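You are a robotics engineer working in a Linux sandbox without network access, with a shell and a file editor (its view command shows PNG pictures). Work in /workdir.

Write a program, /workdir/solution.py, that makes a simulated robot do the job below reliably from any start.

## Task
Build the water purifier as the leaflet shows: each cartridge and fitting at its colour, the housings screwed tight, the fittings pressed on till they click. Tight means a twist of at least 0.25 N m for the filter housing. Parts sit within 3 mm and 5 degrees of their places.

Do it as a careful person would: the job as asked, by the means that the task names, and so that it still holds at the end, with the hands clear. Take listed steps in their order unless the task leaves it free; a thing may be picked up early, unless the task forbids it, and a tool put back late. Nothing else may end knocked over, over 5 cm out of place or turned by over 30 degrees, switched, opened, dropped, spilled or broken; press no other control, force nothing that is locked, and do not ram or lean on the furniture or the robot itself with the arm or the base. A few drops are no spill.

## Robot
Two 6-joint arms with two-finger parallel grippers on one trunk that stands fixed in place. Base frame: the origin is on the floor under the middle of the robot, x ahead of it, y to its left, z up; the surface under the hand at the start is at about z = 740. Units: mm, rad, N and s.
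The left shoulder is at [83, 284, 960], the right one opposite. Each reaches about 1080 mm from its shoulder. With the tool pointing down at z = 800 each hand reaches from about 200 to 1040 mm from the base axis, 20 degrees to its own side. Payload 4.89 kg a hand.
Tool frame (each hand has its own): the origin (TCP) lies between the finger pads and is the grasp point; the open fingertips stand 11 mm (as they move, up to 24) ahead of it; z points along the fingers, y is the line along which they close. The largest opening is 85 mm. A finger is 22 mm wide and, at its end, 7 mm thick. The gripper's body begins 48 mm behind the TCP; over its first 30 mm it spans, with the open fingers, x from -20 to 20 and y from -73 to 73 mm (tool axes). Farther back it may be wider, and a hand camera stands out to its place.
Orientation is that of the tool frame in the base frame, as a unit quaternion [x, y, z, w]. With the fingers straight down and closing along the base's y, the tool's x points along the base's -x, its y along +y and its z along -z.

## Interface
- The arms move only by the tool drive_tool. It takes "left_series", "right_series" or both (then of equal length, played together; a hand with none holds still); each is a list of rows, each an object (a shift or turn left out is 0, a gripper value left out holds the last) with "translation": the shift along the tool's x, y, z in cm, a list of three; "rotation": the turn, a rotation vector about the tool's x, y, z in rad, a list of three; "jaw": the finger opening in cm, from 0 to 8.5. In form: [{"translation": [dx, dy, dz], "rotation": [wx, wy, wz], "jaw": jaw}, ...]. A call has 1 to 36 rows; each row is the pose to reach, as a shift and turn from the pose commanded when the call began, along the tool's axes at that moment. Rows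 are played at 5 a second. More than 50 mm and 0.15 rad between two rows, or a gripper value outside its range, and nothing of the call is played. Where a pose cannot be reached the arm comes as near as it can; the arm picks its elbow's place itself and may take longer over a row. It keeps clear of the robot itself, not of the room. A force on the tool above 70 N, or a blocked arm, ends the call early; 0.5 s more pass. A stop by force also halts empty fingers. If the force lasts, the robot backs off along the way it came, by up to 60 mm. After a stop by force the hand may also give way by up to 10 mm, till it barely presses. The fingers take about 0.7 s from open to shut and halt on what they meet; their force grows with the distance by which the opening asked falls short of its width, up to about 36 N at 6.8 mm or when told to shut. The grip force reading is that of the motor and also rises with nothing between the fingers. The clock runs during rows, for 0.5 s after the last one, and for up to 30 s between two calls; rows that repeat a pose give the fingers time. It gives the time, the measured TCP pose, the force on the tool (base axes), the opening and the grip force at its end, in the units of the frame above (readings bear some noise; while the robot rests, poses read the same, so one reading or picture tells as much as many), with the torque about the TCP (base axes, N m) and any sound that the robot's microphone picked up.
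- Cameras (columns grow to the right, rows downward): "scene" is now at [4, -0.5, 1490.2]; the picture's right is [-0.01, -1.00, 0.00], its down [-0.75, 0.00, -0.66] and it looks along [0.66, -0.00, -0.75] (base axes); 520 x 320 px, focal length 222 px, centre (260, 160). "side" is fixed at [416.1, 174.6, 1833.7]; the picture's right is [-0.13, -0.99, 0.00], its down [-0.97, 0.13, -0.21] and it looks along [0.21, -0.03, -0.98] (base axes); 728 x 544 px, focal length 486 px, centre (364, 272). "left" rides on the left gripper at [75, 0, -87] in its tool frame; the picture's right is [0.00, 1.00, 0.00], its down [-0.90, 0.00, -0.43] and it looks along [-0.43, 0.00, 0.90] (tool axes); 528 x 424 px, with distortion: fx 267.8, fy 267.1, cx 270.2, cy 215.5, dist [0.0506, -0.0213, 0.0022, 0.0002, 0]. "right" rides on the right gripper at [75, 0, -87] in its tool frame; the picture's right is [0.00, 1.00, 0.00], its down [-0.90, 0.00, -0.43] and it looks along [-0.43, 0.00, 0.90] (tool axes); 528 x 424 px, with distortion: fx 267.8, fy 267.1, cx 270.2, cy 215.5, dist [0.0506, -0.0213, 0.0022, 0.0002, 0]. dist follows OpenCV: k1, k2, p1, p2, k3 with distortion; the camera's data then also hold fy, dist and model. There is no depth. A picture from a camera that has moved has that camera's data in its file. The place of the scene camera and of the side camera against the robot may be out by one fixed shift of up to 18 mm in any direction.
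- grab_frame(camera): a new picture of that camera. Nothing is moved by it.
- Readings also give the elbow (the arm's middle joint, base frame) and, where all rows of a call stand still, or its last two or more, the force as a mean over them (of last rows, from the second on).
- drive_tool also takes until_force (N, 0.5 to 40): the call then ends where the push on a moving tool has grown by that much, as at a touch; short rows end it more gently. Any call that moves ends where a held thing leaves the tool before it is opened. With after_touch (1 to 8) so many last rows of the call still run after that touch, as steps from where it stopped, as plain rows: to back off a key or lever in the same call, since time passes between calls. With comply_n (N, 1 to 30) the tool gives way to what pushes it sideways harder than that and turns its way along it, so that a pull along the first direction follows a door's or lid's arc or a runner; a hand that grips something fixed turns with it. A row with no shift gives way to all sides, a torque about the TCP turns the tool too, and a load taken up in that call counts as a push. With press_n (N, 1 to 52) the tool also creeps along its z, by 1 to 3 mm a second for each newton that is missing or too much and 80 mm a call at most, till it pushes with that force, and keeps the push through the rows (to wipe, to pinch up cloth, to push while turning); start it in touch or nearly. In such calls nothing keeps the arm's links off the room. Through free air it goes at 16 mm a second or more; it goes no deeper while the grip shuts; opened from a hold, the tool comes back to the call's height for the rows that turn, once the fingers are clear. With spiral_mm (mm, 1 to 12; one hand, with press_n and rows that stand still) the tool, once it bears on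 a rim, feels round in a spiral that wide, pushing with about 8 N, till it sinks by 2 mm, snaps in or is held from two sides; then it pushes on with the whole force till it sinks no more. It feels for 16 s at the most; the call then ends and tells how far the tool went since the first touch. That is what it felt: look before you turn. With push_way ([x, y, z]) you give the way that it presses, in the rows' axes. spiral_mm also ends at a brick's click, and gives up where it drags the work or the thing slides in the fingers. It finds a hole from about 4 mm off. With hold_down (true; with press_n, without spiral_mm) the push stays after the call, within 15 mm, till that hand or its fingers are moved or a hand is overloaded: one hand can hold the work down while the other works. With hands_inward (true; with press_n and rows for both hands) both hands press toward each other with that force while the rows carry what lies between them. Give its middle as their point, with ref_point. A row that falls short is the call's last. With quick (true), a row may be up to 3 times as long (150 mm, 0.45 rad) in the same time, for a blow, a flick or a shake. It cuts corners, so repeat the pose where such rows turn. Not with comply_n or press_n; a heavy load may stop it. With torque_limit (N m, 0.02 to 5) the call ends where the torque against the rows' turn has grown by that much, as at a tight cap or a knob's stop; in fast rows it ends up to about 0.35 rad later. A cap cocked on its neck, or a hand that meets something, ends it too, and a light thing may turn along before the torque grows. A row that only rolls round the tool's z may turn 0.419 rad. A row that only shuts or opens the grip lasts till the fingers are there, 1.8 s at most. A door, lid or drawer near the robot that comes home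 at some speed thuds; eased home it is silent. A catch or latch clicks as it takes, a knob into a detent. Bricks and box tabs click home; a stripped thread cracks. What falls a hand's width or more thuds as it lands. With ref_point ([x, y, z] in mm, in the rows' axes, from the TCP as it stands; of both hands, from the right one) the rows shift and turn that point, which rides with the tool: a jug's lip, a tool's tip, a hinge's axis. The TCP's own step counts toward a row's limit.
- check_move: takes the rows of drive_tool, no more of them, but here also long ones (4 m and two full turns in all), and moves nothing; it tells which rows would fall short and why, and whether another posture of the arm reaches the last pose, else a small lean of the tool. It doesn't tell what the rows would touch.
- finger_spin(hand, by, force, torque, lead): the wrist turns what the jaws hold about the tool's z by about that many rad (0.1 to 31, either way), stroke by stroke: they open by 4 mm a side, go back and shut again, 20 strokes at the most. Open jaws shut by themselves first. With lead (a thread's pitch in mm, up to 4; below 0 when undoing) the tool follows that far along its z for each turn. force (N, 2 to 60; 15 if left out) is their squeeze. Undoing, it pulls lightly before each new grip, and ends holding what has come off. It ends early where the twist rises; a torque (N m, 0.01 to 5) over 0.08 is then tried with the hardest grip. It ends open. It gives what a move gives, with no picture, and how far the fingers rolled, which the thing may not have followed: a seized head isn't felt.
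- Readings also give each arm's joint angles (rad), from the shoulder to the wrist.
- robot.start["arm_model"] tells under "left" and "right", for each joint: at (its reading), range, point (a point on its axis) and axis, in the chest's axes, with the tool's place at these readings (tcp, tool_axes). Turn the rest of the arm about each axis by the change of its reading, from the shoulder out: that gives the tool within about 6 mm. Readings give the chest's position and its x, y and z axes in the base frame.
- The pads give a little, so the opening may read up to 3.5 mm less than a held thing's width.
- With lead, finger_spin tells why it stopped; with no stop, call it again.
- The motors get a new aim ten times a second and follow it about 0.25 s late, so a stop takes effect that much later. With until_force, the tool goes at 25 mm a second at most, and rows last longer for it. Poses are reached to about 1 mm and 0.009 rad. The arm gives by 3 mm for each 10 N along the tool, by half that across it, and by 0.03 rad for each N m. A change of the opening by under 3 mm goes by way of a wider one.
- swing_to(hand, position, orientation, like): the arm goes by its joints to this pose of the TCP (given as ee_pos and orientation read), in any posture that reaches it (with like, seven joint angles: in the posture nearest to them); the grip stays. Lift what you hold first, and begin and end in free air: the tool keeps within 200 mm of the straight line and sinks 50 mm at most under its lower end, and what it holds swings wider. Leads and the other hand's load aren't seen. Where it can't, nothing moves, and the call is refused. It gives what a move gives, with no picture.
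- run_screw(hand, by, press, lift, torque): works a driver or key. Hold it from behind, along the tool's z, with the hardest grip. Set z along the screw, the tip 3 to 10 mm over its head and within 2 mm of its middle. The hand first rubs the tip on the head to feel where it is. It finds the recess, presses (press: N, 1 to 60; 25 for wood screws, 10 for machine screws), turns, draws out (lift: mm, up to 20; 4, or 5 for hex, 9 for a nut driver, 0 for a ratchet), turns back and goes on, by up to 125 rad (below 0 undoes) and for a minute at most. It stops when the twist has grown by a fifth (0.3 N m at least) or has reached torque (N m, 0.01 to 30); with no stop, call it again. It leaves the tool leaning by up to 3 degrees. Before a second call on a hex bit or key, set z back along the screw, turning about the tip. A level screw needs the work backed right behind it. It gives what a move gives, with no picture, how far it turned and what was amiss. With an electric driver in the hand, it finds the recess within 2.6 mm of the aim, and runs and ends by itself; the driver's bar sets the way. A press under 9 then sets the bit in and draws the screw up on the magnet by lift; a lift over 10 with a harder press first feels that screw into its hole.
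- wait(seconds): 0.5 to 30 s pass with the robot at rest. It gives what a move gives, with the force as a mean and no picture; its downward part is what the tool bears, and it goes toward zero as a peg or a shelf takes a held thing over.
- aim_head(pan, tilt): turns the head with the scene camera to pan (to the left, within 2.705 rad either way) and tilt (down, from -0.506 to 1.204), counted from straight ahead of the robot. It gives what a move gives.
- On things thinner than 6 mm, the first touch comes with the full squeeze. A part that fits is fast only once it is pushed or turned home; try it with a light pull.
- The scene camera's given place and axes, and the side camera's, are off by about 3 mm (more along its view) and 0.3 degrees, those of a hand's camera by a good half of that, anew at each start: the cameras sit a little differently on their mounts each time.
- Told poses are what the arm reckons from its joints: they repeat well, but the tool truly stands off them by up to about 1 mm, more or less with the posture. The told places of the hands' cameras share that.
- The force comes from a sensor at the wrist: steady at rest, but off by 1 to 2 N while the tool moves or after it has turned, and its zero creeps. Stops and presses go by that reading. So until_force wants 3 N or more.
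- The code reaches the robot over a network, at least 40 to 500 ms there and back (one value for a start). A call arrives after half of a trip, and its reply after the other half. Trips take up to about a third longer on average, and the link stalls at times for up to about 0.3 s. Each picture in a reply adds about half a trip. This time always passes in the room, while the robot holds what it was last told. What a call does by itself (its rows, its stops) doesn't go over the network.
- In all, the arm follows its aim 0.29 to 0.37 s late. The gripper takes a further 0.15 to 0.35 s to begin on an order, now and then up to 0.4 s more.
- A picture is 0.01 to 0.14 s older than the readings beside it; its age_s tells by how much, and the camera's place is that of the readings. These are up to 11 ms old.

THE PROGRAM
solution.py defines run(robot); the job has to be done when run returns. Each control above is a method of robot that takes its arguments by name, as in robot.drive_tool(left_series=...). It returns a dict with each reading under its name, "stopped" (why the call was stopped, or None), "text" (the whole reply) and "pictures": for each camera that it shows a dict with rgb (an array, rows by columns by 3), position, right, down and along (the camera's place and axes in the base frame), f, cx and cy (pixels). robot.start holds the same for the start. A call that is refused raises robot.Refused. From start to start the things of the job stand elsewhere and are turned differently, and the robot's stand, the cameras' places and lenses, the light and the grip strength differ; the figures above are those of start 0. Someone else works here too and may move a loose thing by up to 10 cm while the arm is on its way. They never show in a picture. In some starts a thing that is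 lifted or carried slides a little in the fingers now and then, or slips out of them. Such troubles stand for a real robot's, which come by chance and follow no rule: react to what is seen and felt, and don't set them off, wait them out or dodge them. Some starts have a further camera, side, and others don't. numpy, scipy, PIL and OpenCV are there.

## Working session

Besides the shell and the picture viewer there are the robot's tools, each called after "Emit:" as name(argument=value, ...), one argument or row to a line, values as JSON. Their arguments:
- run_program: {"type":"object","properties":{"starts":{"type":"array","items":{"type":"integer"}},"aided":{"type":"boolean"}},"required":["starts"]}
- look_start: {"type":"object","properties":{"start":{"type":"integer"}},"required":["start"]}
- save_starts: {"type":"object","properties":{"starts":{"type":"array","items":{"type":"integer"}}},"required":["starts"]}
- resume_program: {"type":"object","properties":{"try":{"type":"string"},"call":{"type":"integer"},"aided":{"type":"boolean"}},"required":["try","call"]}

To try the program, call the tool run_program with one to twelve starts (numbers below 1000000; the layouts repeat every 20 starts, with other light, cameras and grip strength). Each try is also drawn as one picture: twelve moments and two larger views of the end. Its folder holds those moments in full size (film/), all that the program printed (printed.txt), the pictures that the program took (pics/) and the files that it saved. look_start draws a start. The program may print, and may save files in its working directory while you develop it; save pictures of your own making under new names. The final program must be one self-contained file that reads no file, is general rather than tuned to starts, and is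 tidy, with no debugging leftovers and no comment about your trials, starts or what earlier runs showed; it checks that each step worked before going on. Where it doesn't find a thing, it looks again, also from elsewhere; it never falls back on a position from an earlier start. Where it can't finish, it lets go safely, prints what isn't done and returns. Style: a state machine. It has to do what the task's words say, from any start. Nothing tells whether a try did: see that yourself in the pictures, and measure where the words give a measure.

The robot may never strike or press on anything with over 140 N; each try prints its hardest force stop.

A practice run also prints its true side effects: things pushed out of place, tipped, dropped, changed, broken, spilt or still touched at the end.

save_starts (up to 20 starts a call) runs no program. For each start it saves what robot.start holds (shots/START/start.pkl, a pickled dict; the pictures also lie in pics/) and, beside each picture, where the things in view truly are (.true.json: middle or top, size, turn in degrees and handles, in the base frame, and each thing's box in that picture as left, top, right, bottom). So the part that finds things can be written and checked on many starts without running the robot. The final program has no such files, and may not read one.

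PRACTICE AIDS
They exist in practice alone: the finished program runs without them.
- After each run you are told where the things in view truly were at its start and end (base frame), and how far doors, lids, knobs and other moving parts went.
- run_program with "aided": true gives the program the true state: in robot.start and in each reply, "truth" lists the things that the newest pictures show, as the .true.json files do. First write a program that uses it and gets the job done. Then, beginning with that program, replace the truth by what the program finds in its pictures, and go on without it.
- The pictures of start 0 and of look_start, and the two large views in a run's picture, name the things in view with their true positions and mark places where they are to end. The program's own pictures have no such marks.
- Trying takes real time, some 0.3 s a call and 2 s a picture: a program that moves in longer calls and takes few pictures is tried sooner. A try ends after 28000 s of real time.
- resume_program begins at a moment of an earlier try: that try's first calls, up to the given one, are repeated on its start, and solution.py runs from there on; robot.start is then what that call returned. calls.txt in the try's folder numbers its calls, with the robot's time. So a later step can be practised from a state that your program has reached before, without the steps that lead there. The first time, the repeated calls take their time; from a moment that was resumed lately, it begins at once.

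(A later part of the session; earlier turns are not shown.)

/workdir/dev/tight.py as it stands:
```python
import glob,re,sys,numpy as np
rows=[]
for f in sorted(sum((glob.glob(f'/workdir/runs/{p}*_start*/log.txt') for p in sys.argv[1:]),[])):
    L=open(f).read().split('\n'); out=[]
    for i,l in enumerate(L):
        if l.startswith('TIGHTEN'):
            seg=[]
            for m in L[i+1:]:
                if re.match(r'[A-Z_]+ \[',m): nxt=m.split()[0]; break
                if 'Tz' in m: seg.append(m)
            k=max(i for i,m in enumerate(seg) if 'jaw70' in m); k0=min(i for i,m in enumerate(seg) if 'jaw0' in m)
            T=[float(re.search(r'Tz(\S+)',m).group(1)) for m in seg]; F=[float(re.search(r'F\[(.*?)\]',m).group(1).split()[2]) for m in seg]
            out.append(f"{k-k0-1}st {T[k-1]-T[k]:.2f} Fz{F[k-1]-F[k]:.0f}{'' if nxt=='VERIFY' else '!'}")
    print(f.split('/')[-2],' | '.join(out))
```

```bash
cd /workdir; cat mk.sh; wc -l src/*; cat src/70_job.py
```

```text
#!/bin/bash
# mk.sh [final] | mk.sh dev RESUME ONLY
cd /workdir
cat src/[0-9]*.py > solution.py
if [ "$1" != final ]; then echo -e "\nRESUME = ${2:-None}\nONLY = ${3:-None}" >> solution.py; cat dev/harness.py >> solution.py; [ -n "$4" ] && cat $4 >> solution.py; fi
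python -m pyflakes solution.py 2>/dev/null | head; wc -l solution.py
    81 src/00_head.py
   167 src/10_shapes.py
    51 src/12_colours.py
   243 src/15_parts.py
    42 src/20_grip.py
    85 src/22_arm.py
   206 src/30_view.py
   372 src/35_find.py
   131 src/40_hand.py
   296 src/50_plan.py
   484 src/70_job.py
  2158 total


# ------------------------------------------------------------------ the job

SURVEY_LEVEL = 1100.0
STATIONS = (((450, 380), (720, -160)), ((740, 380), (450, -150)), ((720, 140), (450, -450)), ((450, 110), (740, -450)))
THREAD_RISE, THREAD_LEAD = 8.3, 2.9
EASY_TURN = 17.4
TIGHT_TWIST = 0.35
TRIES = 16


@dataclass(eq=False)
class Step:
    """A sort of part, its place in the base's frame, and how far it slides down over or into what bears it.
    It notes the thing that sits there, how far that was turned, and whether it has clicked or is tight."""
    kind: Kind
    place: np.ndarray
    entry: float
    thing: Thing = None
    turned: float = 0.0
    fast: bool = False
    done: bool = False

    @property
    def hover(self):
        return self.entry + 12

    @property
    def seat(self):
        """Where the part is to sit now: a housing rides on its thread till it is screwed down."""
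        rise = max(0.0, THREAD_RISE - THREAD_LEAD * self.turned / (2 * np.pi))
        return shift(self.place + rise * (self.kind is HOUSING) * Z)


def leaflet_steps():
    steps = [Step(RING, np.array([x, BOSS_Y, DECK]), 14) for x in BOSS_X]
    steps += [Step(kind, np.array([x, BOSS_Y, BOSS_TOP]), 15) for kind, x in zip(CARTRIDGES, BOSS_X)]
    steps += [Step(BUNG, np.array([x, BOSS_Y, BOSS_TOP + 80]), 10) for x in BOSS_X]
    steps += [Step(HOUSING, np.array([x, BOSS_Y, DECK + 3]), 101) for x in BOSS_X]
    pegs = dict(zip(FITTINGS, PEG_X))
    return steps + [Step(kind, np.array([pegs[kind], PEG_Y, DECK]), 14) for kind in (KNOB, GAUGE, SPOUT, ELBOW)]


State = enum.Enum("State", "SURVEY CHOOSE FIND SEARCH AIM GRASP LIFT CARRY ALIGN SET_DOWN INSERT PRESS VERIFY "
                           "REGRIP CENTRE SCREW TIGHTEN TAKE_OFF INSPECT RECOVER FINISH")


class Job:
    """The state machine.  Each state is the method of its name and gives the next state."""

    def __init__(self, robot):
        self.robot = robot
        self.hands = [Hand(robot, name) for name in HOMES]
        self.scene = Scene()
        self.planner = Planner(self.scene, self.hands)
        self.steps = leaflet_steps()
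        self.hand = self.hands[0]
        self.plan = self.held = self.goal = self.origin = self.overview = None
        self.tries, self.jolted, self.tours = 0, False, itertools.count()

    def run(self):
        state = State.SURVEY
        while state:
            try:
                state = getattr(self, state.name.lower())()
            except (Trouble, self.robot.Refused) as trouble:
                print(f"{state.name.lower()}: {trouble}")
                state = None if state is State.FINISH else State.RECOVER

    # ---- means

    @property
    def step(self):
        return next((step for step in self.steps if not step.done), None)

    @property
    def seat(self):
        return self.scene.base.pose @ self.step.seat

    @property
    def target(self):
        """The tool's pose with the held part at its goal."""
        return (self.scene.base.pose @ self.goal if self.plan.mounts else self.plan.goal) @ inverse(self.held)

    def stacked(self, step, kind):
        """The step of the given kind that has its place over or under that of this step."""
        return min((other for other in self.steps if other.kind is kind),
                   key=lambda other: abs(other.place[0] - step.place[0]))

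    def out_of_tries(self):
        self.tries += 1
        return self.tries > TRIES

    def holding(self):
        hold, opening = self.plan.hold, self.hand.opening
        return opening > 3 and (hold.makeshift or abs(opening - hold.width) < 5)

    def check_hold(self):
        if not self.holding():
            raise Trouble(f"the {self.plan.thing.kind.name} has slipped")

    def go(self, goal):
        balls, load = hand_balls(self.hand.opening), None
        if self.held is not None:
            load = self.plan.thing
            balls = np.vstack([balls, np.insert(apply(self.held, load.kind.body.points[::3]), 3, 0, axis=1)])
        corners = self.planner.route(self.hand, goal, balls, load)
        if corners is None:
            raise Trouble("no clear way")
        self.hand.travel(corners)

    def work_with(self, chosen):
        """Parks every hand but the chosen one."""
        for self.hand in sorted(self.hands, key=lambda hand: hand is not self.hand):
            if self.hand is not chosen and not self.hand.parked:
                self.go(self.hand.home)
        self.hand = chosen or self.hand

    def look(self):
        if self.held is not None:
            self.plan.thing.pose = self.hand.tool @ self.held
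        return self.hand.look()

    def look_down_on(self, point):
        """Views of a place on the table from two sides."""
        if self.held is None:
            self.work_with(min(self.hands, key=lambda hand: np.linalg.norm(hand.arm.root - point) + 150 * hand.parked))
        views = []
        for offset in ((45, 70), (0, -70)):
            x, y = np.clip(point[:2] + offset, (380, -800), (1000, 380))
            self.go(self.hand.arm.within_reach(placed(FINGERS_DOWN, (x, y, 1020))))
            views.append(self.look())
        return views

    def check_base(self, views):
        """Measures the base, and looks for it where it has been moved; tells whether it was at its place."""
        if self.scene.confirm_base(views):
            return True
        if not self.scene.seek_base(self.look_down_on(self.scene.base.middle)):
            raise Trouble("the base is not in sight")
        return False

    def tour(self):
        """Views of the whole table, by hand; each tour takes them from other places than the last."""
        views, offset = {hand: [] for hand in self.hands}, next(self.tours) % 4 * np.array([-25.0, -30, 15])
        for places in STATIONS:
            travel_together(self.hands, [placed(FINGERS_DOWN, (*place, SURVEY_LEVEL) + offset) for place in places])
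            for hand in self.hands:
                views[hand].append(hand.look())
        return views

    def lower(self, past=5.0):
        """Lowers the part till it bears, at most so far past its goal, and feels for the way in where it stops short."""
        hand, target = self.hand, self.target
        touched = hand.feel(shift(0, 0, self.shortfall()) @ target, shift(0, 0, -past) @ target, 6)
        onto_peg = self.plan.thing.kind is SPOUT and self.plan.goal[2, 2] > 0.95
        guided = self.holding() and (self.plan.mounts or onto_peg)
        if guided and touched and self.shortfall() > 3.5 and not hand.heard_click():
            hand.spiral()

    def shortfall(self):
        return self.hand.tool[2, 3] - self.target[2, 3]

    def let_go(self):
        """Opens the fingers and draws them back from the part."""
        self.plan.thing.pose, self.held = self.hand.tool @ self.held, None
        self.hand.grip(max(self.plan.hold.opening, self.hand.opening + 8))
        self.hand.travel([self.plan.hold.backed(self.hand.tool)], step=15)

    def put_back(self):
        """Makes the place from which the held part was taken its goal, and gives the state that follows."""
        self.plan = replace(self.plan, goal=self.origin, mounts=False)
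        return State.CARRY

    def adopt(self, thing):
        """Notes that the thing sits at the seat of the open step, and gives the state that follows."""
        step = self.step
        step.thing, thing.mounted, step.done = thing, True, step.fast or step.kind is not HOUSING
        if step.kind in CARTRIDGES:
            self.stacked(step, BUNG).place[:2] = (inverse(self.scene.base.pose) @ thing.pose)[:2, 3]
        if not step.done:
            return State.REGRIP
        print(f"done: {step.kind.name}")
        self.plan, self.tries = None, 0
        self.planner.shunned.clear()
        return State.CHOOSE

    # ---- states

    def survey(self):
        """Looks over the table, finds the large things, trues the cameras on the base and finds the parts."""
        if self.out_of_tries():
            return State.FINISH
        by_hand = self.tour()
        views, scene = sum(by_hand.values(), []), self.scene
        for hand, own in by_hand.items():
            hand.white = table_white(own, scene.level)
            for view in own:
                view.balance(hand.white)
        if not scene.furnish(views):
            return State.SURVEY
        for hand, own in by_hand.items():
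            hand.mount, quality = calibrate(own, scene.base.pose)
            if quality < 0.65 or not scene.furnish(views):
                return State.SURVEY
        scene.stock(views)
        self.tries = 0
        return State.CHOOSE

    def choose(self):
        """Plans the next move for the leaflet's first open step; a part astray on the base comes first."""
        if not self.step or self.out_of_tries():
            return State.FINISH
        if self.jolted:
            return State.INSPECT
        if self.step.thing:
            return State.REGRIP
        things = self.scene.loose(self.step.kind)
        things = [thing for thing in things if self.scene.on_deck(thing.middle)] or things
        for thing in things:
            if (self.step.fast or thing.kind not in FITTINGS) and sits_at(thing.kind, thing.pose, self.seat):
                return self.adopt(thing)
        self.plan = self.planner.mounting(things, self.seat) if things else None
        return State.AIM if self.plan else State.SEARCH

    def find(self):
        """Looks for the part round the place where it was last, and on the base."""
        scene, thing = self.scene, self.plan.thing
        views = self.look_down_on(thing.middle)
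        scene.confirm_base(views)
        scene.things.remove(thing)
        self.plan = None
        maybe_seated = thing.kind is self.step.kind and np.linalg.norm((thing.pose - self.seat)[:2, 3]) < 30
        found = scene.seek(thing.kind, views, thing.middle, 320, self.seat if maybe_seated else None)
        return State.CHOOSE if found and self.tries < TRIES / 2 else State.SEARCH

    def search(self):
        """Looks for all loose parts over the whole table, and for one that is still missing on and round the base."""
        scene, kind = self.scene, self.step.kind
        self.tries += 2
        self.work_with(None)
        scene.things = scene.besides(*scene.loose(kind))
        scene.stock(sum(self.tour().values(), []))
        if len(scene.all(kind)) < KIT[kind]:
            views = self.look_down_on(scene.base.middle)
            if self.check_base(views):
                scene.seek(kind, views, scene.base.middle, 320, self.seat)
        return State.CHOOSE

    def aim(self):
        """Looks at the part from above and from just before it."""
        plan, thing = self.plan, self.plan.thing
        self.work_with(plan.hand)
        planned = thing.pose
        self.hand.grip(plan.hold.opening)
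        self.go(self.planner.viewpoint(plan))
        views = [self.look()]
        self.scene.review(views[0], thing)
        if self.scene.confirm(thing, views):
            if apart(thing.pose, planned) > 8 or turned_apart(thing.pose, planned) > deg(20):
                return State.CHOOSE
            self.go(plan.hold.backed(plan.grasp))
            if self.scene.confirm(thing, views + [self.look()]):
                return State.GRASP if self.planner.still_clear(plan) else State.CHOOSE
        self.planner.shunned.append((plan.hand, plan.grasp))
        return State.FIND

    def grasp(self):
        """Takes the part, by a makeshift hold as deep as it goes.  One on its seat only wants setting straight."""
        plan, hand, grasp = self.plan, self.hand, self.plan.grasp
        deepest = grasp @ shift(0, 0, 3 * plan.hold.makeshift)
        if hand.feel(plan.hold.backed(grasp), deepest, 6) and (inverse(hand.tool) @ grasp)[2, 3] > 2.5:
            raise Trouble("the fingers met something")
        hand.grip(0)
        self.held, self.origin = inverse(plan.hold.pose), plan.thing.pose
        self.goal = inverse(self.scene.base.pose) @ plan.goal
        if not self.holding():
            self.let_go()
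            raise Trouble(f"the fingers did not get the {plan.thing.kind.name}")
        on_seat = plan.mounts and sits_at(plan.thing.kind, self.origin, self.seat, slack=2)
        return State.INSERT if on_seat else State.LIFT

    def lift(self):
        """Raises the part straight up; off the base warily, since it may be caught there or stir other parts."""
        hand, thing = self.hand, self.plan.thing
        raised = shift(0, 0, self.planner.lift(thing, self.origin)) @ hand.tool
        if not self.scene.on_deck(thing.middle):
            hand.travel([raised], step=12)
            return State.CARRY
        self.jolted = True
        if hand.feel(hand.tool, raised, 8) and self.holding():
            self.let_go()
            raise Trouble(f"the {thing.kind.name} is caught")
        return State.CARRY

    def carry(self):
        """Brings the part over its goal, higher than all that is mounted, and checks the base."""
        top = max(thing.top for thing in self.scene.built)
        rise = max(top - self.seat[2, 3], self.step.hover) + 20 if self.plan.mounts else 50
        self.go(self.hand.arm.within_reach(shift(0, 0, rise) @ self.target))
        self.overview = self.look()
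        return State.ALIGN if not self.plan.mounts or self.check_base([self.overview]) else State.RECOVER

    def align(self):
        """Hovers close over the goal; measures the base and how the part sits in the fingers."""
        thing = self.plan.thing
        self.go(shift(0, 0, self.step.hover if self.plan.mounts else 25) @ self.target)
        view = self.look()
        if self.plan.mounts:
            self.check_hold()
            self.scene.confirm_base([view])
        x, y, z = view.tool[:3, :3].T
        views, body = [self.overview.taken_from(view.tool), view], thing.kind.seen_at(thing.pose).body
        turns = [y] if thing.kind.round else [y, thing.pose[:3, 2]]
        pose, quality = refit(body, thing.pose, views, freedom([x]), freedom([x, z], turns))
        if quality > PRESENT:
            self.held = inverse(view.tool) @ (with_heading(thing.kind, pose, views) if self.plan.mounts else pose)
        if self.plan.mounts and turned_apart(self.target, view.tool) > deg(20):
            return self.put_back()
        return State.INSERT if self.plan.mounts else State.SET_DOWN

    def set_down(self):
        """Leaves the part at a spot from which it is taken anew."""
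        self.lower()
        self.let_go()
        self.plan.thing.pose[2, 3] = self.plan.goal[2, 3]
        return State.CHOOSE if self.scene.confirm(self.plan.thing, [self.look()]) else State.FIND

    def insert(self):
        """Lowers the part onto its seat.  A housing is let go just over its thread, to centre itself on it.
        A part that has slid up in the fingers sinks the last bit by itself."""
        kind = self.step.kind
        self.lower(-3 if kind is HOUSING else 5)
        self.check_hold()
        if kind in FITTINGS:
            return State.PRESS
        if self.shortfall() > (5 if kind is HOUSING else self.step.entry - 2.5):
            raise Trouble(f"the {kind.name} did not go home")
        self.let_go()
        return State.VERIFY

    def press(self):
        """Presses a fitting till it clicks; where no click is heard, a light pull tells whether it is fast."""
        hand = self.hand
        if not hand.heard_click() and self.shortfall() < 8:
            hand.feel(hand.tool, shift(0, 0, -self.shortfall() - 9) @ hand.tool, 14)
        if not hand.heard_click() and not hand.feel(hand.tool, shift(0, 0, 8) @ hand.tool, 4):
            raise Trouble(f"the {self.step.kind.name} did not click")
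        self.step.fast = True
        self.let_go()
        return State.VERIFY

    def verify(self):
        """Looks whether the part that was let go sits at its seat."""
        thing, view = self.plan.thing, self.look()
        self.scene.confirm_base([view])
        if self.scene.confirm_seat(thing, self.seat, [view]) or self.step.fast:
            return self.adopt(thing)
        self.jolted = True
        return State.FIND

    def regrip(self):
        """Puts the fingers round the housing on its thread, of the hand that can turn it best."""
        self.plan = self.planner.screwing(self.step.thing, self.seat)
        if not self.plan:
            raise Trouble("no hand can turn the housing")
        hand, hold = self.plan.hand, self.plan.hold
        self.goal = inverse(self.scene.base.pose) @ self.plan.goal
        self.work_with(hand)
        hand.grip(hold.opening)
        self.go(hand.arm.within_reach(hold.backed(self.plan.goal @ hold.pose)))
        if not self.check_base([self.look()]):
            return State.CHOOSE
        grasp = self.scene.base.pose @ self.goal @ hold.pose
        if hand.feel(hold.backed(grasp, 0.7), grasp, 6):
            raise Trouble("the fingers met something")
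        offset = np.linalg.norm((self.step.thing.pose - self.seat)[:2, 3])
        return State.CENTRE if offset > 1.5 or self.tries > 1 else State.SCREW

    def centre(self):
        """Nudges the housing onto the middle of its thread, from two ways at right angles."""
        hand, hold = self.hand, self.plan.hold
        low = self.planner.spin(hand, hand.tool, hold, self.step.thing)[0]
        for angle in (0, min(np.pi / 2, hand.roll - low)):
            hand.twist(hold, angle)
            hand.grip(0)
            hand.grip(hold.opening)
        return State.SCREW

    def screw(self):
        """Turns the housing by one stroke of the wrist, slowly near the end of the thread."""
        hand, step, hold = self.hand, self.step, self.plan.hold
        low, high = self.planner.spin(hand, hand.tool, hold, step.thing)
        hand.twist(hold, hand.roll - high)
        hand.grip(0)
        resisted = False
        while hand.roll > low + 0.1 and not resisted:
            before, easy = hand.roll, EASY_TURN - step.turned
            angle, speed, limit = (easy, FAST_ROLL, 0.55) if easy > 0.5 else (0.8, 0.08, 0.3)
            resisted = hand.twist(hold, min(angle, before - low), speed, THREAD_LEAD, torque_limit=limit)
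            step.turned += before - hand.roll
        hand.grip(hold.opening)
        if resisted:
            return State.TIGHTEN
        return State.SCREW if step.turned < 2 * EASY_TURN else State.TAKE_OFF

    def tighten(self):
        """Turns the housing on by small steps, and measures the twist that it bears against that of open fingers."""
        hand, hold = self.hand, self.plan.hold
        hand.twist(hold, min(0, hand.roll - self.planner.spin(hand, hand.tool, hold, self.step.thing)[0] - 0.3))
        hand.grip(0)
        slack = hand.torque
        for _ in range(10):
            hand.twist(hold, 0.025)
            if hand.torque - slack > TIGHT_TWIST + 0.15:
                break
        borne = hand.torque
        hand.grip(hold.opening)
        if borne - hand.torque < TIGHT_TWIST:
            return State.FINISH if self.out_of_tries() else State.SCREW
        self.step.fast = True
        hand.travel([hold.backed(hand.tool)], step=15)
        return State.VERIFY

    def take_off(self):
        """Plans to put aside a housing whose thread does not catch, so that what is under it can be inspected."""
        step = self.step
        print("the housing does not draw tight")
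        self.hand.travel([self.plan.hold.backed(self.hand.tool)], step=15)
        self.plan = self.planner.removal(step.thing)
        step.thing.mounted, step.thing, step.turned = False, None, 0.0
        return State.AIM if self.plan else State.CHOOSE

    def inspect(self):
        """After a trouble at the base, checks that the parts that merely lie on it are still there."""
        scene, views = self.scene, self.look_down_on(self.scene.base.middle)
        self.jolted = not self.check_base(views)
        for step in self.steps if not self.jolted else ():
            bare = step.done and not step.fast and not self.stacked(step, HOUSING).thing
            plain = [view for view in views if bare and scene.in_sight(step.thing, view) > 0.35]
            if plain and not scene.confirm_seat(step.thing, scene.base.pose @ step.seat, plain):
                print(f"a {step.kind.name} has left its seat")
                scene.things.remove(step.thing)
                step.thing, step.done = None, False
        return State.CHOOSE

    def recover(self):
        """Backs off after a trouble.  A part that is still held is tried again, or else put back."""
        hand, plan = self.hand, self.plan
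        if self.out_of_tries():
            return State.FINISH
        hand.pause()
        self.jolted |= bool(self.scene.things and self.scene.on_deck(hand.tool[:3, 3]))
        if self.held is not None and hand.opening > 3:
            if apart(hand.tool, self.target) < self.step.hover:
                hand.feel(hand.tool, shift(0, 0, self.step.hover - self.shortfall()) @ hand.tool, 15)
            if self.tries % 3 == 0 or not self.holding():
                self.planner.shunned.append((hand, self.target))
                return self.put_back()
            return State.CARRY
        if self.held is not None:
            plan.thing.pose, self.held = self.scene.settled(plan.thing.kind, hand.tool @ self.held), None
        elif plan:
            self.planner.shunned.append((plan.hand, plan.grasp))
            hand.grip(plan.hold.opening)
        if plan and apart(hand.tool, plan.grasp) < plan.hold.back:
            hand.travel([plan.hold.backed(hand.tool)], step=10)
        return State.FIND if plan and not self.step.thing else State.CHOOSE

    def finish(self):
        """Tells what is not done, sets down what is still held, and takes the hands away."""
        for step in self.steps:
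            if not step.done:
                print(f"not done: {step.kind.name}")
        if self.held is not None:
            self.put_back()
            self.go(shift(0, 0, 25) @ self.target)
            self.set_down()
        self.work_with(None)


def run(robot):
    Job(robot).run()
```

```bash
cd /workdir; cat src/40_hand.py; python dev/tight.py 026 | head -70
```

```text
# ------------------------------------------------------------------ moving a hand

HOMES = {"left": (380, 330, 1250), "right": (380, -500, 1250)}
MOST_ROWS = 36
STEP, TWIST, FAST_ROLL = 46.0, 0.14, 0.38


class Trouble(Exception):
    """Something did not go as planned."""


class Hand:
    """One arm with its gripper and its camera."""

    def __init__(self, robot, name):
        self.robot, self.name, self.reply = robot, name, robot.start
        self.arm = Arm(np.add(robot.start["chest position"], robot.start["arm_model"][name]["point"][0]))
        self.home = placed(FINGERS_DOWN, HOMES[name])
        self.mount, self.white, self.picture = CAMERA_MOUNT, None, None

    def reading(self, key):
        return np.array(self.reply[f"{self.name}_{key}"])

    @property
    def tool(self):
        return placed(turn(Rotation.from_quat(self.reading("orientation")).as_rotvec()), self.reading("ee_pos"))

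    @property
    def opening(self):
        return float(self.reading("width").clip(0, WIDEST))

    @property
    def roll(self):
        return float(self.arm.roll(self.tool))

    @property
    def torque(self):
        return float(self.reading("wrist_torque")[2])

    @property
    def parked(self):
        return apart(self.tool, self.home) < 10

    def distance_when_parked(self, points):
        """The distance of points from upright posts that hold the parked hand, its shoulder and the trunk."""
        feet = np.array([self.home[:3, 3] + (-30, 0, 90), self.arm.root * (1, 0.83, 0), (-20, 0, 0)])
        offsets = np.minimum(points[..., None, :] - feet, (np.inf, np.inf, 0))
        return (np.sqrt(np.einsum("...i,...i", offsets, offsets)) - (130, 168, 130)).min(-1)

    def heard_click(self):
        return any(sound in str(self.reply.get("heard")) for sound in ("snap", "click"))

    def outlook(self, tool, opening):
        """A view that only tells what the camera would have in sight from a pose."""
        return View(self.picture, tool, opening, self.mount)

    def look(self):
        self.picture = self.robot.grab_frame(camera=self.name)["pictures"][self.name]
        view = View(self.picture, self.tool, self.opening, self.mount)
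        if self.white is not None:
            view.balance(self.white)
        return view

    def rows(self, tools):
        moves = inverse(self.tool) @ np.array(tools)
        return [{"translation": (move[:3, 3] / 10).tolist(), "rotation": rotvec_of(move).tolist()} for move in moves]

    def play(self, rows, **options):
        """Plays the rows of one call; tells whether it was stopped."""
        self.reply = self.robot.drive_tool(**{f"{self.name}_series": rows}, **options)
        return bool(self.reply["stopped"])

    def follow(self, tools, **options):
        """Goes through any number of poses, turning by under half a turn a call; tells whether it was stopped."""
        while tools:
            rows = self.rows(tools[:MOST_ROWS])
            rows = list(itertools.takewhile(lambda row: np.linalg.norm(row["rotation"]) < 2.95, rows))
            if self.play(rows, **options):
                return True
            tools = tools[len(rows):] if apart(self.tool, tools[len(rows) - 1]) < 10 else []
        return False

    def travel(self, corners, step=STEP):
        """Goes from corner to corner through free air, pausing for a row at each."""
        for way in (corners, corners[-1:]):
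            lines = [self.arm.line(start, end, step, TWIST) + [end] for start, end in zip([self.tool, *way], way)]
            if self.follow(sum(lines, [])):
                raise Trouble(self.reply["stopped"])
            if apart(self.tool, way[-1]) < 4 and turned_apart(self.tool, way[-1]) < 0.05:
                return
        raise Trouble("the arm fell short of its aim")

    def feel(self, start, end, force):
        """Goes slowly from the start to the end, or till it touches; tells whether it touched."""
        tools = self.arm.line(start, end, max(2.5, apart(start, end) / 30), TWIST)
        touched = self.follow(self.arm.line(self.tool, start, 4, TWIST / 2) + tools, until_force=force)
        if "blocked" in self.reply["stopped"] if touched else apart(self.tool, end) > 10:
            raise Trouble("the arm fell short of its aim")
        return touched

    def spiral(self):
        """Feels round for the way straight down."""
        self.play([{"translation": [0, 0, 0]}] * 6, press_n=10, spiral_mm=4, push_way=(-self.tool[2, :3]).tolist())

    def pause(self):
        self.reply = self.robot.wait(seconds=1)

    def grip(self, opening):
        if abs(opening - self.opening) > 2:
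            self.play([{"jaw": float(np.clip(opening, 0, WIDEST)) / 10}])

    def twist(self, hold, angle, step=FAST_ROLL, lead=0.0, **options):
        """Turns the tool round the axis of a part, along a thread of the given lead; tells whether it was stopped."""
        axis = -hold.pose[2, :3]
        step = min(step, FAST_ROLL if axis[2] > 0.999 else TWIST)
        rows = [{"translation": (hold.turning(a, lead)[:3, 3] / 10).tolist(), "rotation": (a * axis).tolist()}
                for a in np.linspace(0, angle, int(abs(angle) / step) + 2)[1:MOST_ROWS + 1]]
        return abs(angle) > 0.02 and self.play(rows, **options)


def travel_together(hands, goals):
    """Brings both hands straight to poses with the fingers down."""
    lines = [hand.arm.line(hand.tool, goal, STEP, TWIST) for hand, goal in zip(hands, goals)]
    count = max(map(len, lines)) + 1
    series = {f"{hand.name}_series": hand.rows(line + line[-1:] * (count - len(line)))
              for hand, line in zip(hands, lines)}
    reply = hands[0].robot.drive_tool(**series)
    for hand in hands:
        hand.reply = reply
026_start80 2st 0.63 Fz3 | 3st 0.63 Fz0 | 3st 0.79 Fz1
026_start81 4st 0.71 Fz1 | 4st 0.79 Fz5 | 1st 0.42 Fz0
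026_start82 6st 0.73 Fz1 | 3st 0.72 Fz1 | 2st 0.40 Fz1
026_start83 3st 0.56 Fz-0 | 2st 0.49 Fz0 | 2st 0.58 Fz1
026_start84 2st 0.48 Fz0 | 2st 0.52 Fz-1 | 3st 0.51 Fz-0
026_start85 4st 0.73 Fz-1 | 3st 0.71 Fz0 | 2st 0.64 Fz-0
026_start86 2st 0.64 Fz0 | 4st 0.68 Fz6 | 2st 0.51 Fz1
026_start87 1st 0.25 Fz0! | 2st 0.60 Fz0 | 9st 0.57 Fz1 | 3st 0.68 Fz0
026_start88 2st 0.45 Fz1 | 2st 0.58 Fz2 | 1st 0.59 Fz-0
026_start89 1st 0.57 Fz1 | 1st 0.50 Fz1 | 1st 0.59 Fz2
026_start94 10st 0.64 Fz-0 | 3st 0.60 Fz1 | 3st 0.58 Fz1
026_start99 1st 0.35 Fz3 | 10st 0.01 Fz0! | 10st 0.04 Fz0! | 10st 0.05 Fz2! | 2st 0.44 Fz-0 | 10st 0.02 Fz1! | 10st 0.04 Fz0! | 10st 0.01 Fz0! | 3st 0.49 Fz0
```

```bash
cd /workdir; cat src/00_head.py src/10_shapes.py src/12_colours.py
```

```text
"""Builds the water purifier: rings, cartridges, bungs, housings, then the four fittings.

Every part is found in the hand cameras by its colour and measured by fitting its outline.
Grasps are chosen against a model of the arm and of all that stands on the table.  A state
machine (class Job) takes one part after another through find, grasp, carry, mount and verify.
Units are mm, rad, N and s; a pose is a 4 x 4 matrix in the base frame.
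"""
import copy
import enum
import functools
import itertools
from dataclasses import dataclass, replace

import cv2
import numpy as np
from scipy.spatial.transform import Rotation

# ------------------------------------------------------------------ geometry

X, Y, Z = np.eye(3)
deg, inverse = np.radians, np.linalg.inv


def unit(v):
    v = np.asarray(v, float)
    return v / np.maximum(np.linalg.norm(v, axis=-1, keepdims=True), 1e-9)


def shift(*v):
    pose = np.eye(4)
    pose[:3, 3] = np.hstack(v)
    return pose


def turn(rotvec):
    pose = np.eye(4)
    pose[:3, :3] = cv2.Rodrigues(np.asarray(rotvec, float))[0]
    return pose


def apply(pose, points):
    return np.asarray(points, float) @ pose[:3, :3].T + pose[:3, 3]


def placed(pose, position):
    out = pose.copy()
    out[:3, 3] = position
    return out


def apart(a, b):
    return np.linalg.norm(a[:3, 3] - b[:3, 3])


def rotvec_of(pose):
    return Rotation.from_matrix(pose[:3, :3]).as_rotvec()


def turned_apart(a, b):
    return np.linalg.norm(rotvec_of(inverse(a) @ b))


def heading(v):
    return np.arctan2(v[1], v[0])


def angle_between(a, b):
    return np.arccos(np.clip(unit(a) @ unit(b), -1, 1))


def circle(count):
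    a = np.arange(count) * 2 * np.pi / count
    return np.stack([np.cos(a), np.sin(a), 0 * a], 1)


def spaced(a, b, step):
    """Evenly spread points between a and b, the ends left out."""
    a, b = np.asarray(a, float), np.asarray(b, float)
    count = max(1, int(np.linalg.norm(b - a) / step))
    return a + np.multiply.outer((np.arange(count) + 0.5) / count, b - a)


# ------------------------------------------------------------------ shapes
# A shape gives its distance from points, some points of its core, the convex pieces that it covers in a
# picture, and the edges that an eye sees.  An edge row holds a point, its tangent, the way out of the shape
# and a tint: the mix of red, green and blue that is larger inside than outside (all zero: any change).

ANY = (0, 0, 0)
LIGHT = (0.33, 0.34, 0.33)
DARK = (-0.2, -0.6, -0.2)
ORANGE = (1, 0, -1)
RED = (1, -1, 0)
GREEN = (-0.4, 1.6, -1.2)
BLUE = (-0.3, -1.2, 1.5)
YELLOW = (0.9, 0.5, -1.4)
CREAM = (1.6, 0.2, -1.8)
TEAL = (-1.6, 1, 0.4)


def edge_rows(points, tangents, outward, tint):
    return np.hstack(np.broadcast_arrays(points, tangents, outward, np.asarray(tint, float)))


def outside_distance(excess):
    return np.linalg.norm(np.maximum(excess, 0), axis=-1) + np.minimum(excess.max(-1), 0)


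class Turned:
    """A solid of revolution; its profile of (radius, height) runs up the outside."""

    def __init__(self, profile, tint, frame=np.eye(4), hollow=False):
        self.profile, self.tint, self.frame = np.array(profile, float), tint, frame
        self.radius = self.profile[:, 0].max()
        self.bore = self.profile[:, 0].min() if hollow else -self.radius
        self.low, self.high = self.profile[:, 1].min(), self.profile[:, 1].max()
        first, last = (profile[-1], profile[0]) if hollow else ((0, self.low), (0, self.high))
        runs = unit(np.diff([first, *profile, last], axis=0))
        self.normals = np.stack([runs[:, 1], -runs[:, 0]], 1)
        heights = spaced(self.low * Z, self.high * Z, 18)
        self.core = apply(frame, np.vstack([heights + (self.radius + self.bore) / 2 * out for out in circle(1 + 7 * hollow)]))
        self.pieces = [apply(frame, np.vstack([r * circle(20) + z * Z for r, z in profile]))]

    def distance(self, points):
        p = apply(inverse(self.frame), points)
        across = abs(np.hypot(p[..., 0], p[..., 1]) - (self.radius + self.bore) / 2)
        along = abs(p[..., 2] - (self.low + self.high) / 2)
        return outside_distance(np.stack([across - (self.radius - self.bore) / 2,
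                                          along - (self.high - self.low) / 2], -1))

    def edges(self, eye):
        eye = apply(inverse(self.frame), eye)
        rows = []
        for i, (r, z) in enumerate(self.profile):
            out = circle(int(np.clip(4 * r, 24, 72)))
            points = r * out + z * Z
            below, above = (n[0] * out + n[1] * Z for n in self.normals[i:i + 2])
            rim = (below * (eye - points)).sum(1) * (above * (eye - points)).sum(1) < 0
            rows.append(edge_rows(points, np.cross(Z, out), below + above, self.tint)[rim])
        for (r, z0), (r1, z1) in zip(self.profile, self.profile[1:]):
            if r == r1 and z1 - z0 > 4 and np.hypot(*eye[:2]) > r:
                for side in (-1, 1):
                    a = heading(eye) + side * np.arccos(r / np.hypot(*eye[:2]))
                    out = np.array([np.cos(a), np.sin(a), 0])
                    line = spaced(r * out + z0 * Z, r * out + z1 * Z, max(2, (z1 - z0) / 20))
                    rows.append(edge_rows(line, Z, out, self.tint))
        return moved_edges(self.frame, np.vstack(rows))


class Tube:
    """A bent pipe along a line of closely spaced points."""

    def __init__(self, line, radius, tint):
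        self.line, self.radius, self.tint, self.core = line, radius, tint, line[3::6]
        self.tangents = unit(np.gradient(line, axis=0))
        ball = radius * unit([p for p in itertools.product((-1, 0, 1), repeat=3) if any(p)])
        self.pieces = [np.vstack([a + ball, b + ball]) for a, b in zip(line[::3], line[3::3])]

    def distance(self, points):
        squares = (points ** 2).sum(-1)[..., None] - 2 * points @ self.line.T + (self.line ** 2).sum(1)
        return np.sqrt(np.maximum(squares.min(-1), 0)) - self.radius

    def edges(self, eye):
        out = unit(np.cross(self.tangents, eye - self.line))
        return np.vstack([edge_rows(self.line + s * self.radius * out, self.tangents, s * out, self.tint)
                          for s in (-1, 1)])


class Block:
    tint = None

    def __init__(self, low, high, frame=np.eye(4)):
        self.frame = frame @ shift(np.add(low, high) / 2)
        self.half = np.subtract(high, low) / 2
        self.pieces = [apply(frame, list(itertools.product(*zip(low, high))))]

    def distance(self, points):
        return outside_distance(abs(apply(inverse(self.frame), points)) - self.half)


class Mark:
    """Edges that are drawn on a surface, seen from the side that the surface faces."""

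    def __init__(self, rows, facing):
        self.rows, self.facing = rows, facing

    def edges(self, eye):
        return self.rows[(unit(eye - self.rows[:, :3]) * self.facing).sum(1) > 0.1]


class Brink(Mark):
    """The edges of a top, where the wall below them is out of sight and cannot be taken for them."""

    def edges(self, eye):
        return self.rows[(unit(eye - self.rows[:, :3]) * self.rows[:, 6:9]).sum(1) < 0.02]


def disc_mark(centre, radius, tint, facing=Z):
    out = circle(int(np.clip(4 * radius, 24, 60)))
    return Mark(edge_rows(centre + radius * out, np.cross(Z, out), out, tint), facing)


def band_mark(radius, height, outward, tint):
    out = circle(72)
    return Mark(edge_rows(radius * out + height * Z, np.cross(Z, out), outward, tint), out)


def oblong_mark(frame, half_x, half_y, tint, step):
    rows = []
    for out, along, reach, length in ((X, Y, half_x, half_y), (Y, X, half_y, half_x)):
        for s in (-1, 1):
            end = (length - step / 2) * along
            rows.append(edge_rows(s * reach * out + spaced(-end, end, step), along, s * out, tint))
    return Mark(moved_edges(frame, np.vstack(rows)), frame[:3, 2])


def moved_edges(pose, rows):
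    rot = pose[:3, :3].T
    return np.hstack([apply(pose, rows[:, :3]), rows[:, 3:6] @ rot, rows[:, 6:9] @ rot, rows[:, 9:]])


class Body:
    """A rigid thing made of solids and marks; its origin is in the middle of its foot."""

    def __init__(self, solids, marks=()):
        self.solids, self.marks = list(solids), list(marks)
        self.tinted = [solid for solid in solids if solid.tint is not None]
        self.pieces = [piece for solid in solids for piece in solid.pieces]
        self.points = np.vstack(self.pieces)
        self.middle = (self.points.min(0) + self.points.max(0)) / 2
        self.half = self.points.max(0) - self.middle
        self.extent = np.linalg.norm(self.points - self.middle, axis=1).max()
        self.height = self.points[:, 2].max()

    def distance(self, points):
        return np.min([solid.distance(points) for solid in self.solids], axis=0)

    def edges(self, eye):
        """The edges that the body itself neither hides nor backs with the same colour."""
        groups = [shape.edges(eye) for shape in self.tinted + self.marks]
        rows = np.vstack(groups)
        outline = np.arange(len(rows)) < sum(map(len, groups[:len(self.tinted)]))
        steps = np.geomspace(1.5, 1.5 * self.extent, 14)[:, None, None] * unit(eye - rows[:, :3])
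        seen = self.distance(rows[:, :3] + steps).min(0) > -1.1
        for solid in self.tinted:
            backed = solid.distance(rows[:, :3] - steps).min(0) < -1.6
            seen &= ~(outline & backed & (rows[:, 9:] == solid.tint).all(1))
        return rows[seen]



# ------------------------------------------------------------------ colours
# A colour tells for each pixel of a view, from 0 to 1, how much the pixel looks like it.

def ramp(value, zero, one):
    return np.clip((value - zero) / (one - zero), 0, 1)


def hue_colour(hue, spread, pale, full):
    """Hue and spread are in degrees; pale and full are the saturations that give 0 and 1."""
    def colour(view):
        off = abs((view.hue - hue + 180) % 360 - 180)
        return ramp(off, spread + 8, spread) * ramp(view.saturation, pale, full)
    return colour


def black(view):
    return ramp(view.light, 0.7, 0.45) * ramp(view.saturation, 0.24, 0.12)


def relief(view):
    """By what share each pixel's red, green and blue exceed those of its surroundings."""
    around = cv2.medianBlur(np.clip(view.rgb * 128, 0, 255).astype(np.uint8), 45) / np.float32(128)
    return (view.rgb - around) / around.mean(-1, keepdims=True).clip(0.3)


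def bright(view):
    return ramp(relief(view).min(-1), 0.1, 0.3)


def chrome(view):
    """Thin mirroring metal has no colour of its own, but differs from what lies around it."""
    return ramp(contrast(relief(view), np.zeros(3, np.float32)), 0.06, 0.2)


def glint(view):
    """Mirroring metal that lies level shows a narrow streak of the light from above."""
    streaks = cv2.morphologyEx(view.rgb.min(-1), cv2.MORPH_TOPHAT, np.ones((9, 9), np.uint8))
    return cv2.blur(cv2.dilate(ramp(streaks, 0.08, 0.25), np.ones((5, 5), np.uint8)), (5, 5))


orange = hue_colour(-50, 12, 0.15, 0.4)
red = hue_colour(-6, 14, 0.12, 0.3)
gold = hue_colour(-85, 18, 0.08, 0.25)
cream = hue_colour(-78, 16, 0.05, 0.1)
green = hue_colour(-148, 10, 0.12, 0.3)
teal = hue_colour(-173, 12, 0.06, 0.12)
blue = hue_colour(132, 20, 0.15, 0.35)
pale_blue = hue_colour(138, 24, 0.05, 0.11)
brown = hue_colour(-52, 20, 0.1, 0.18)
```

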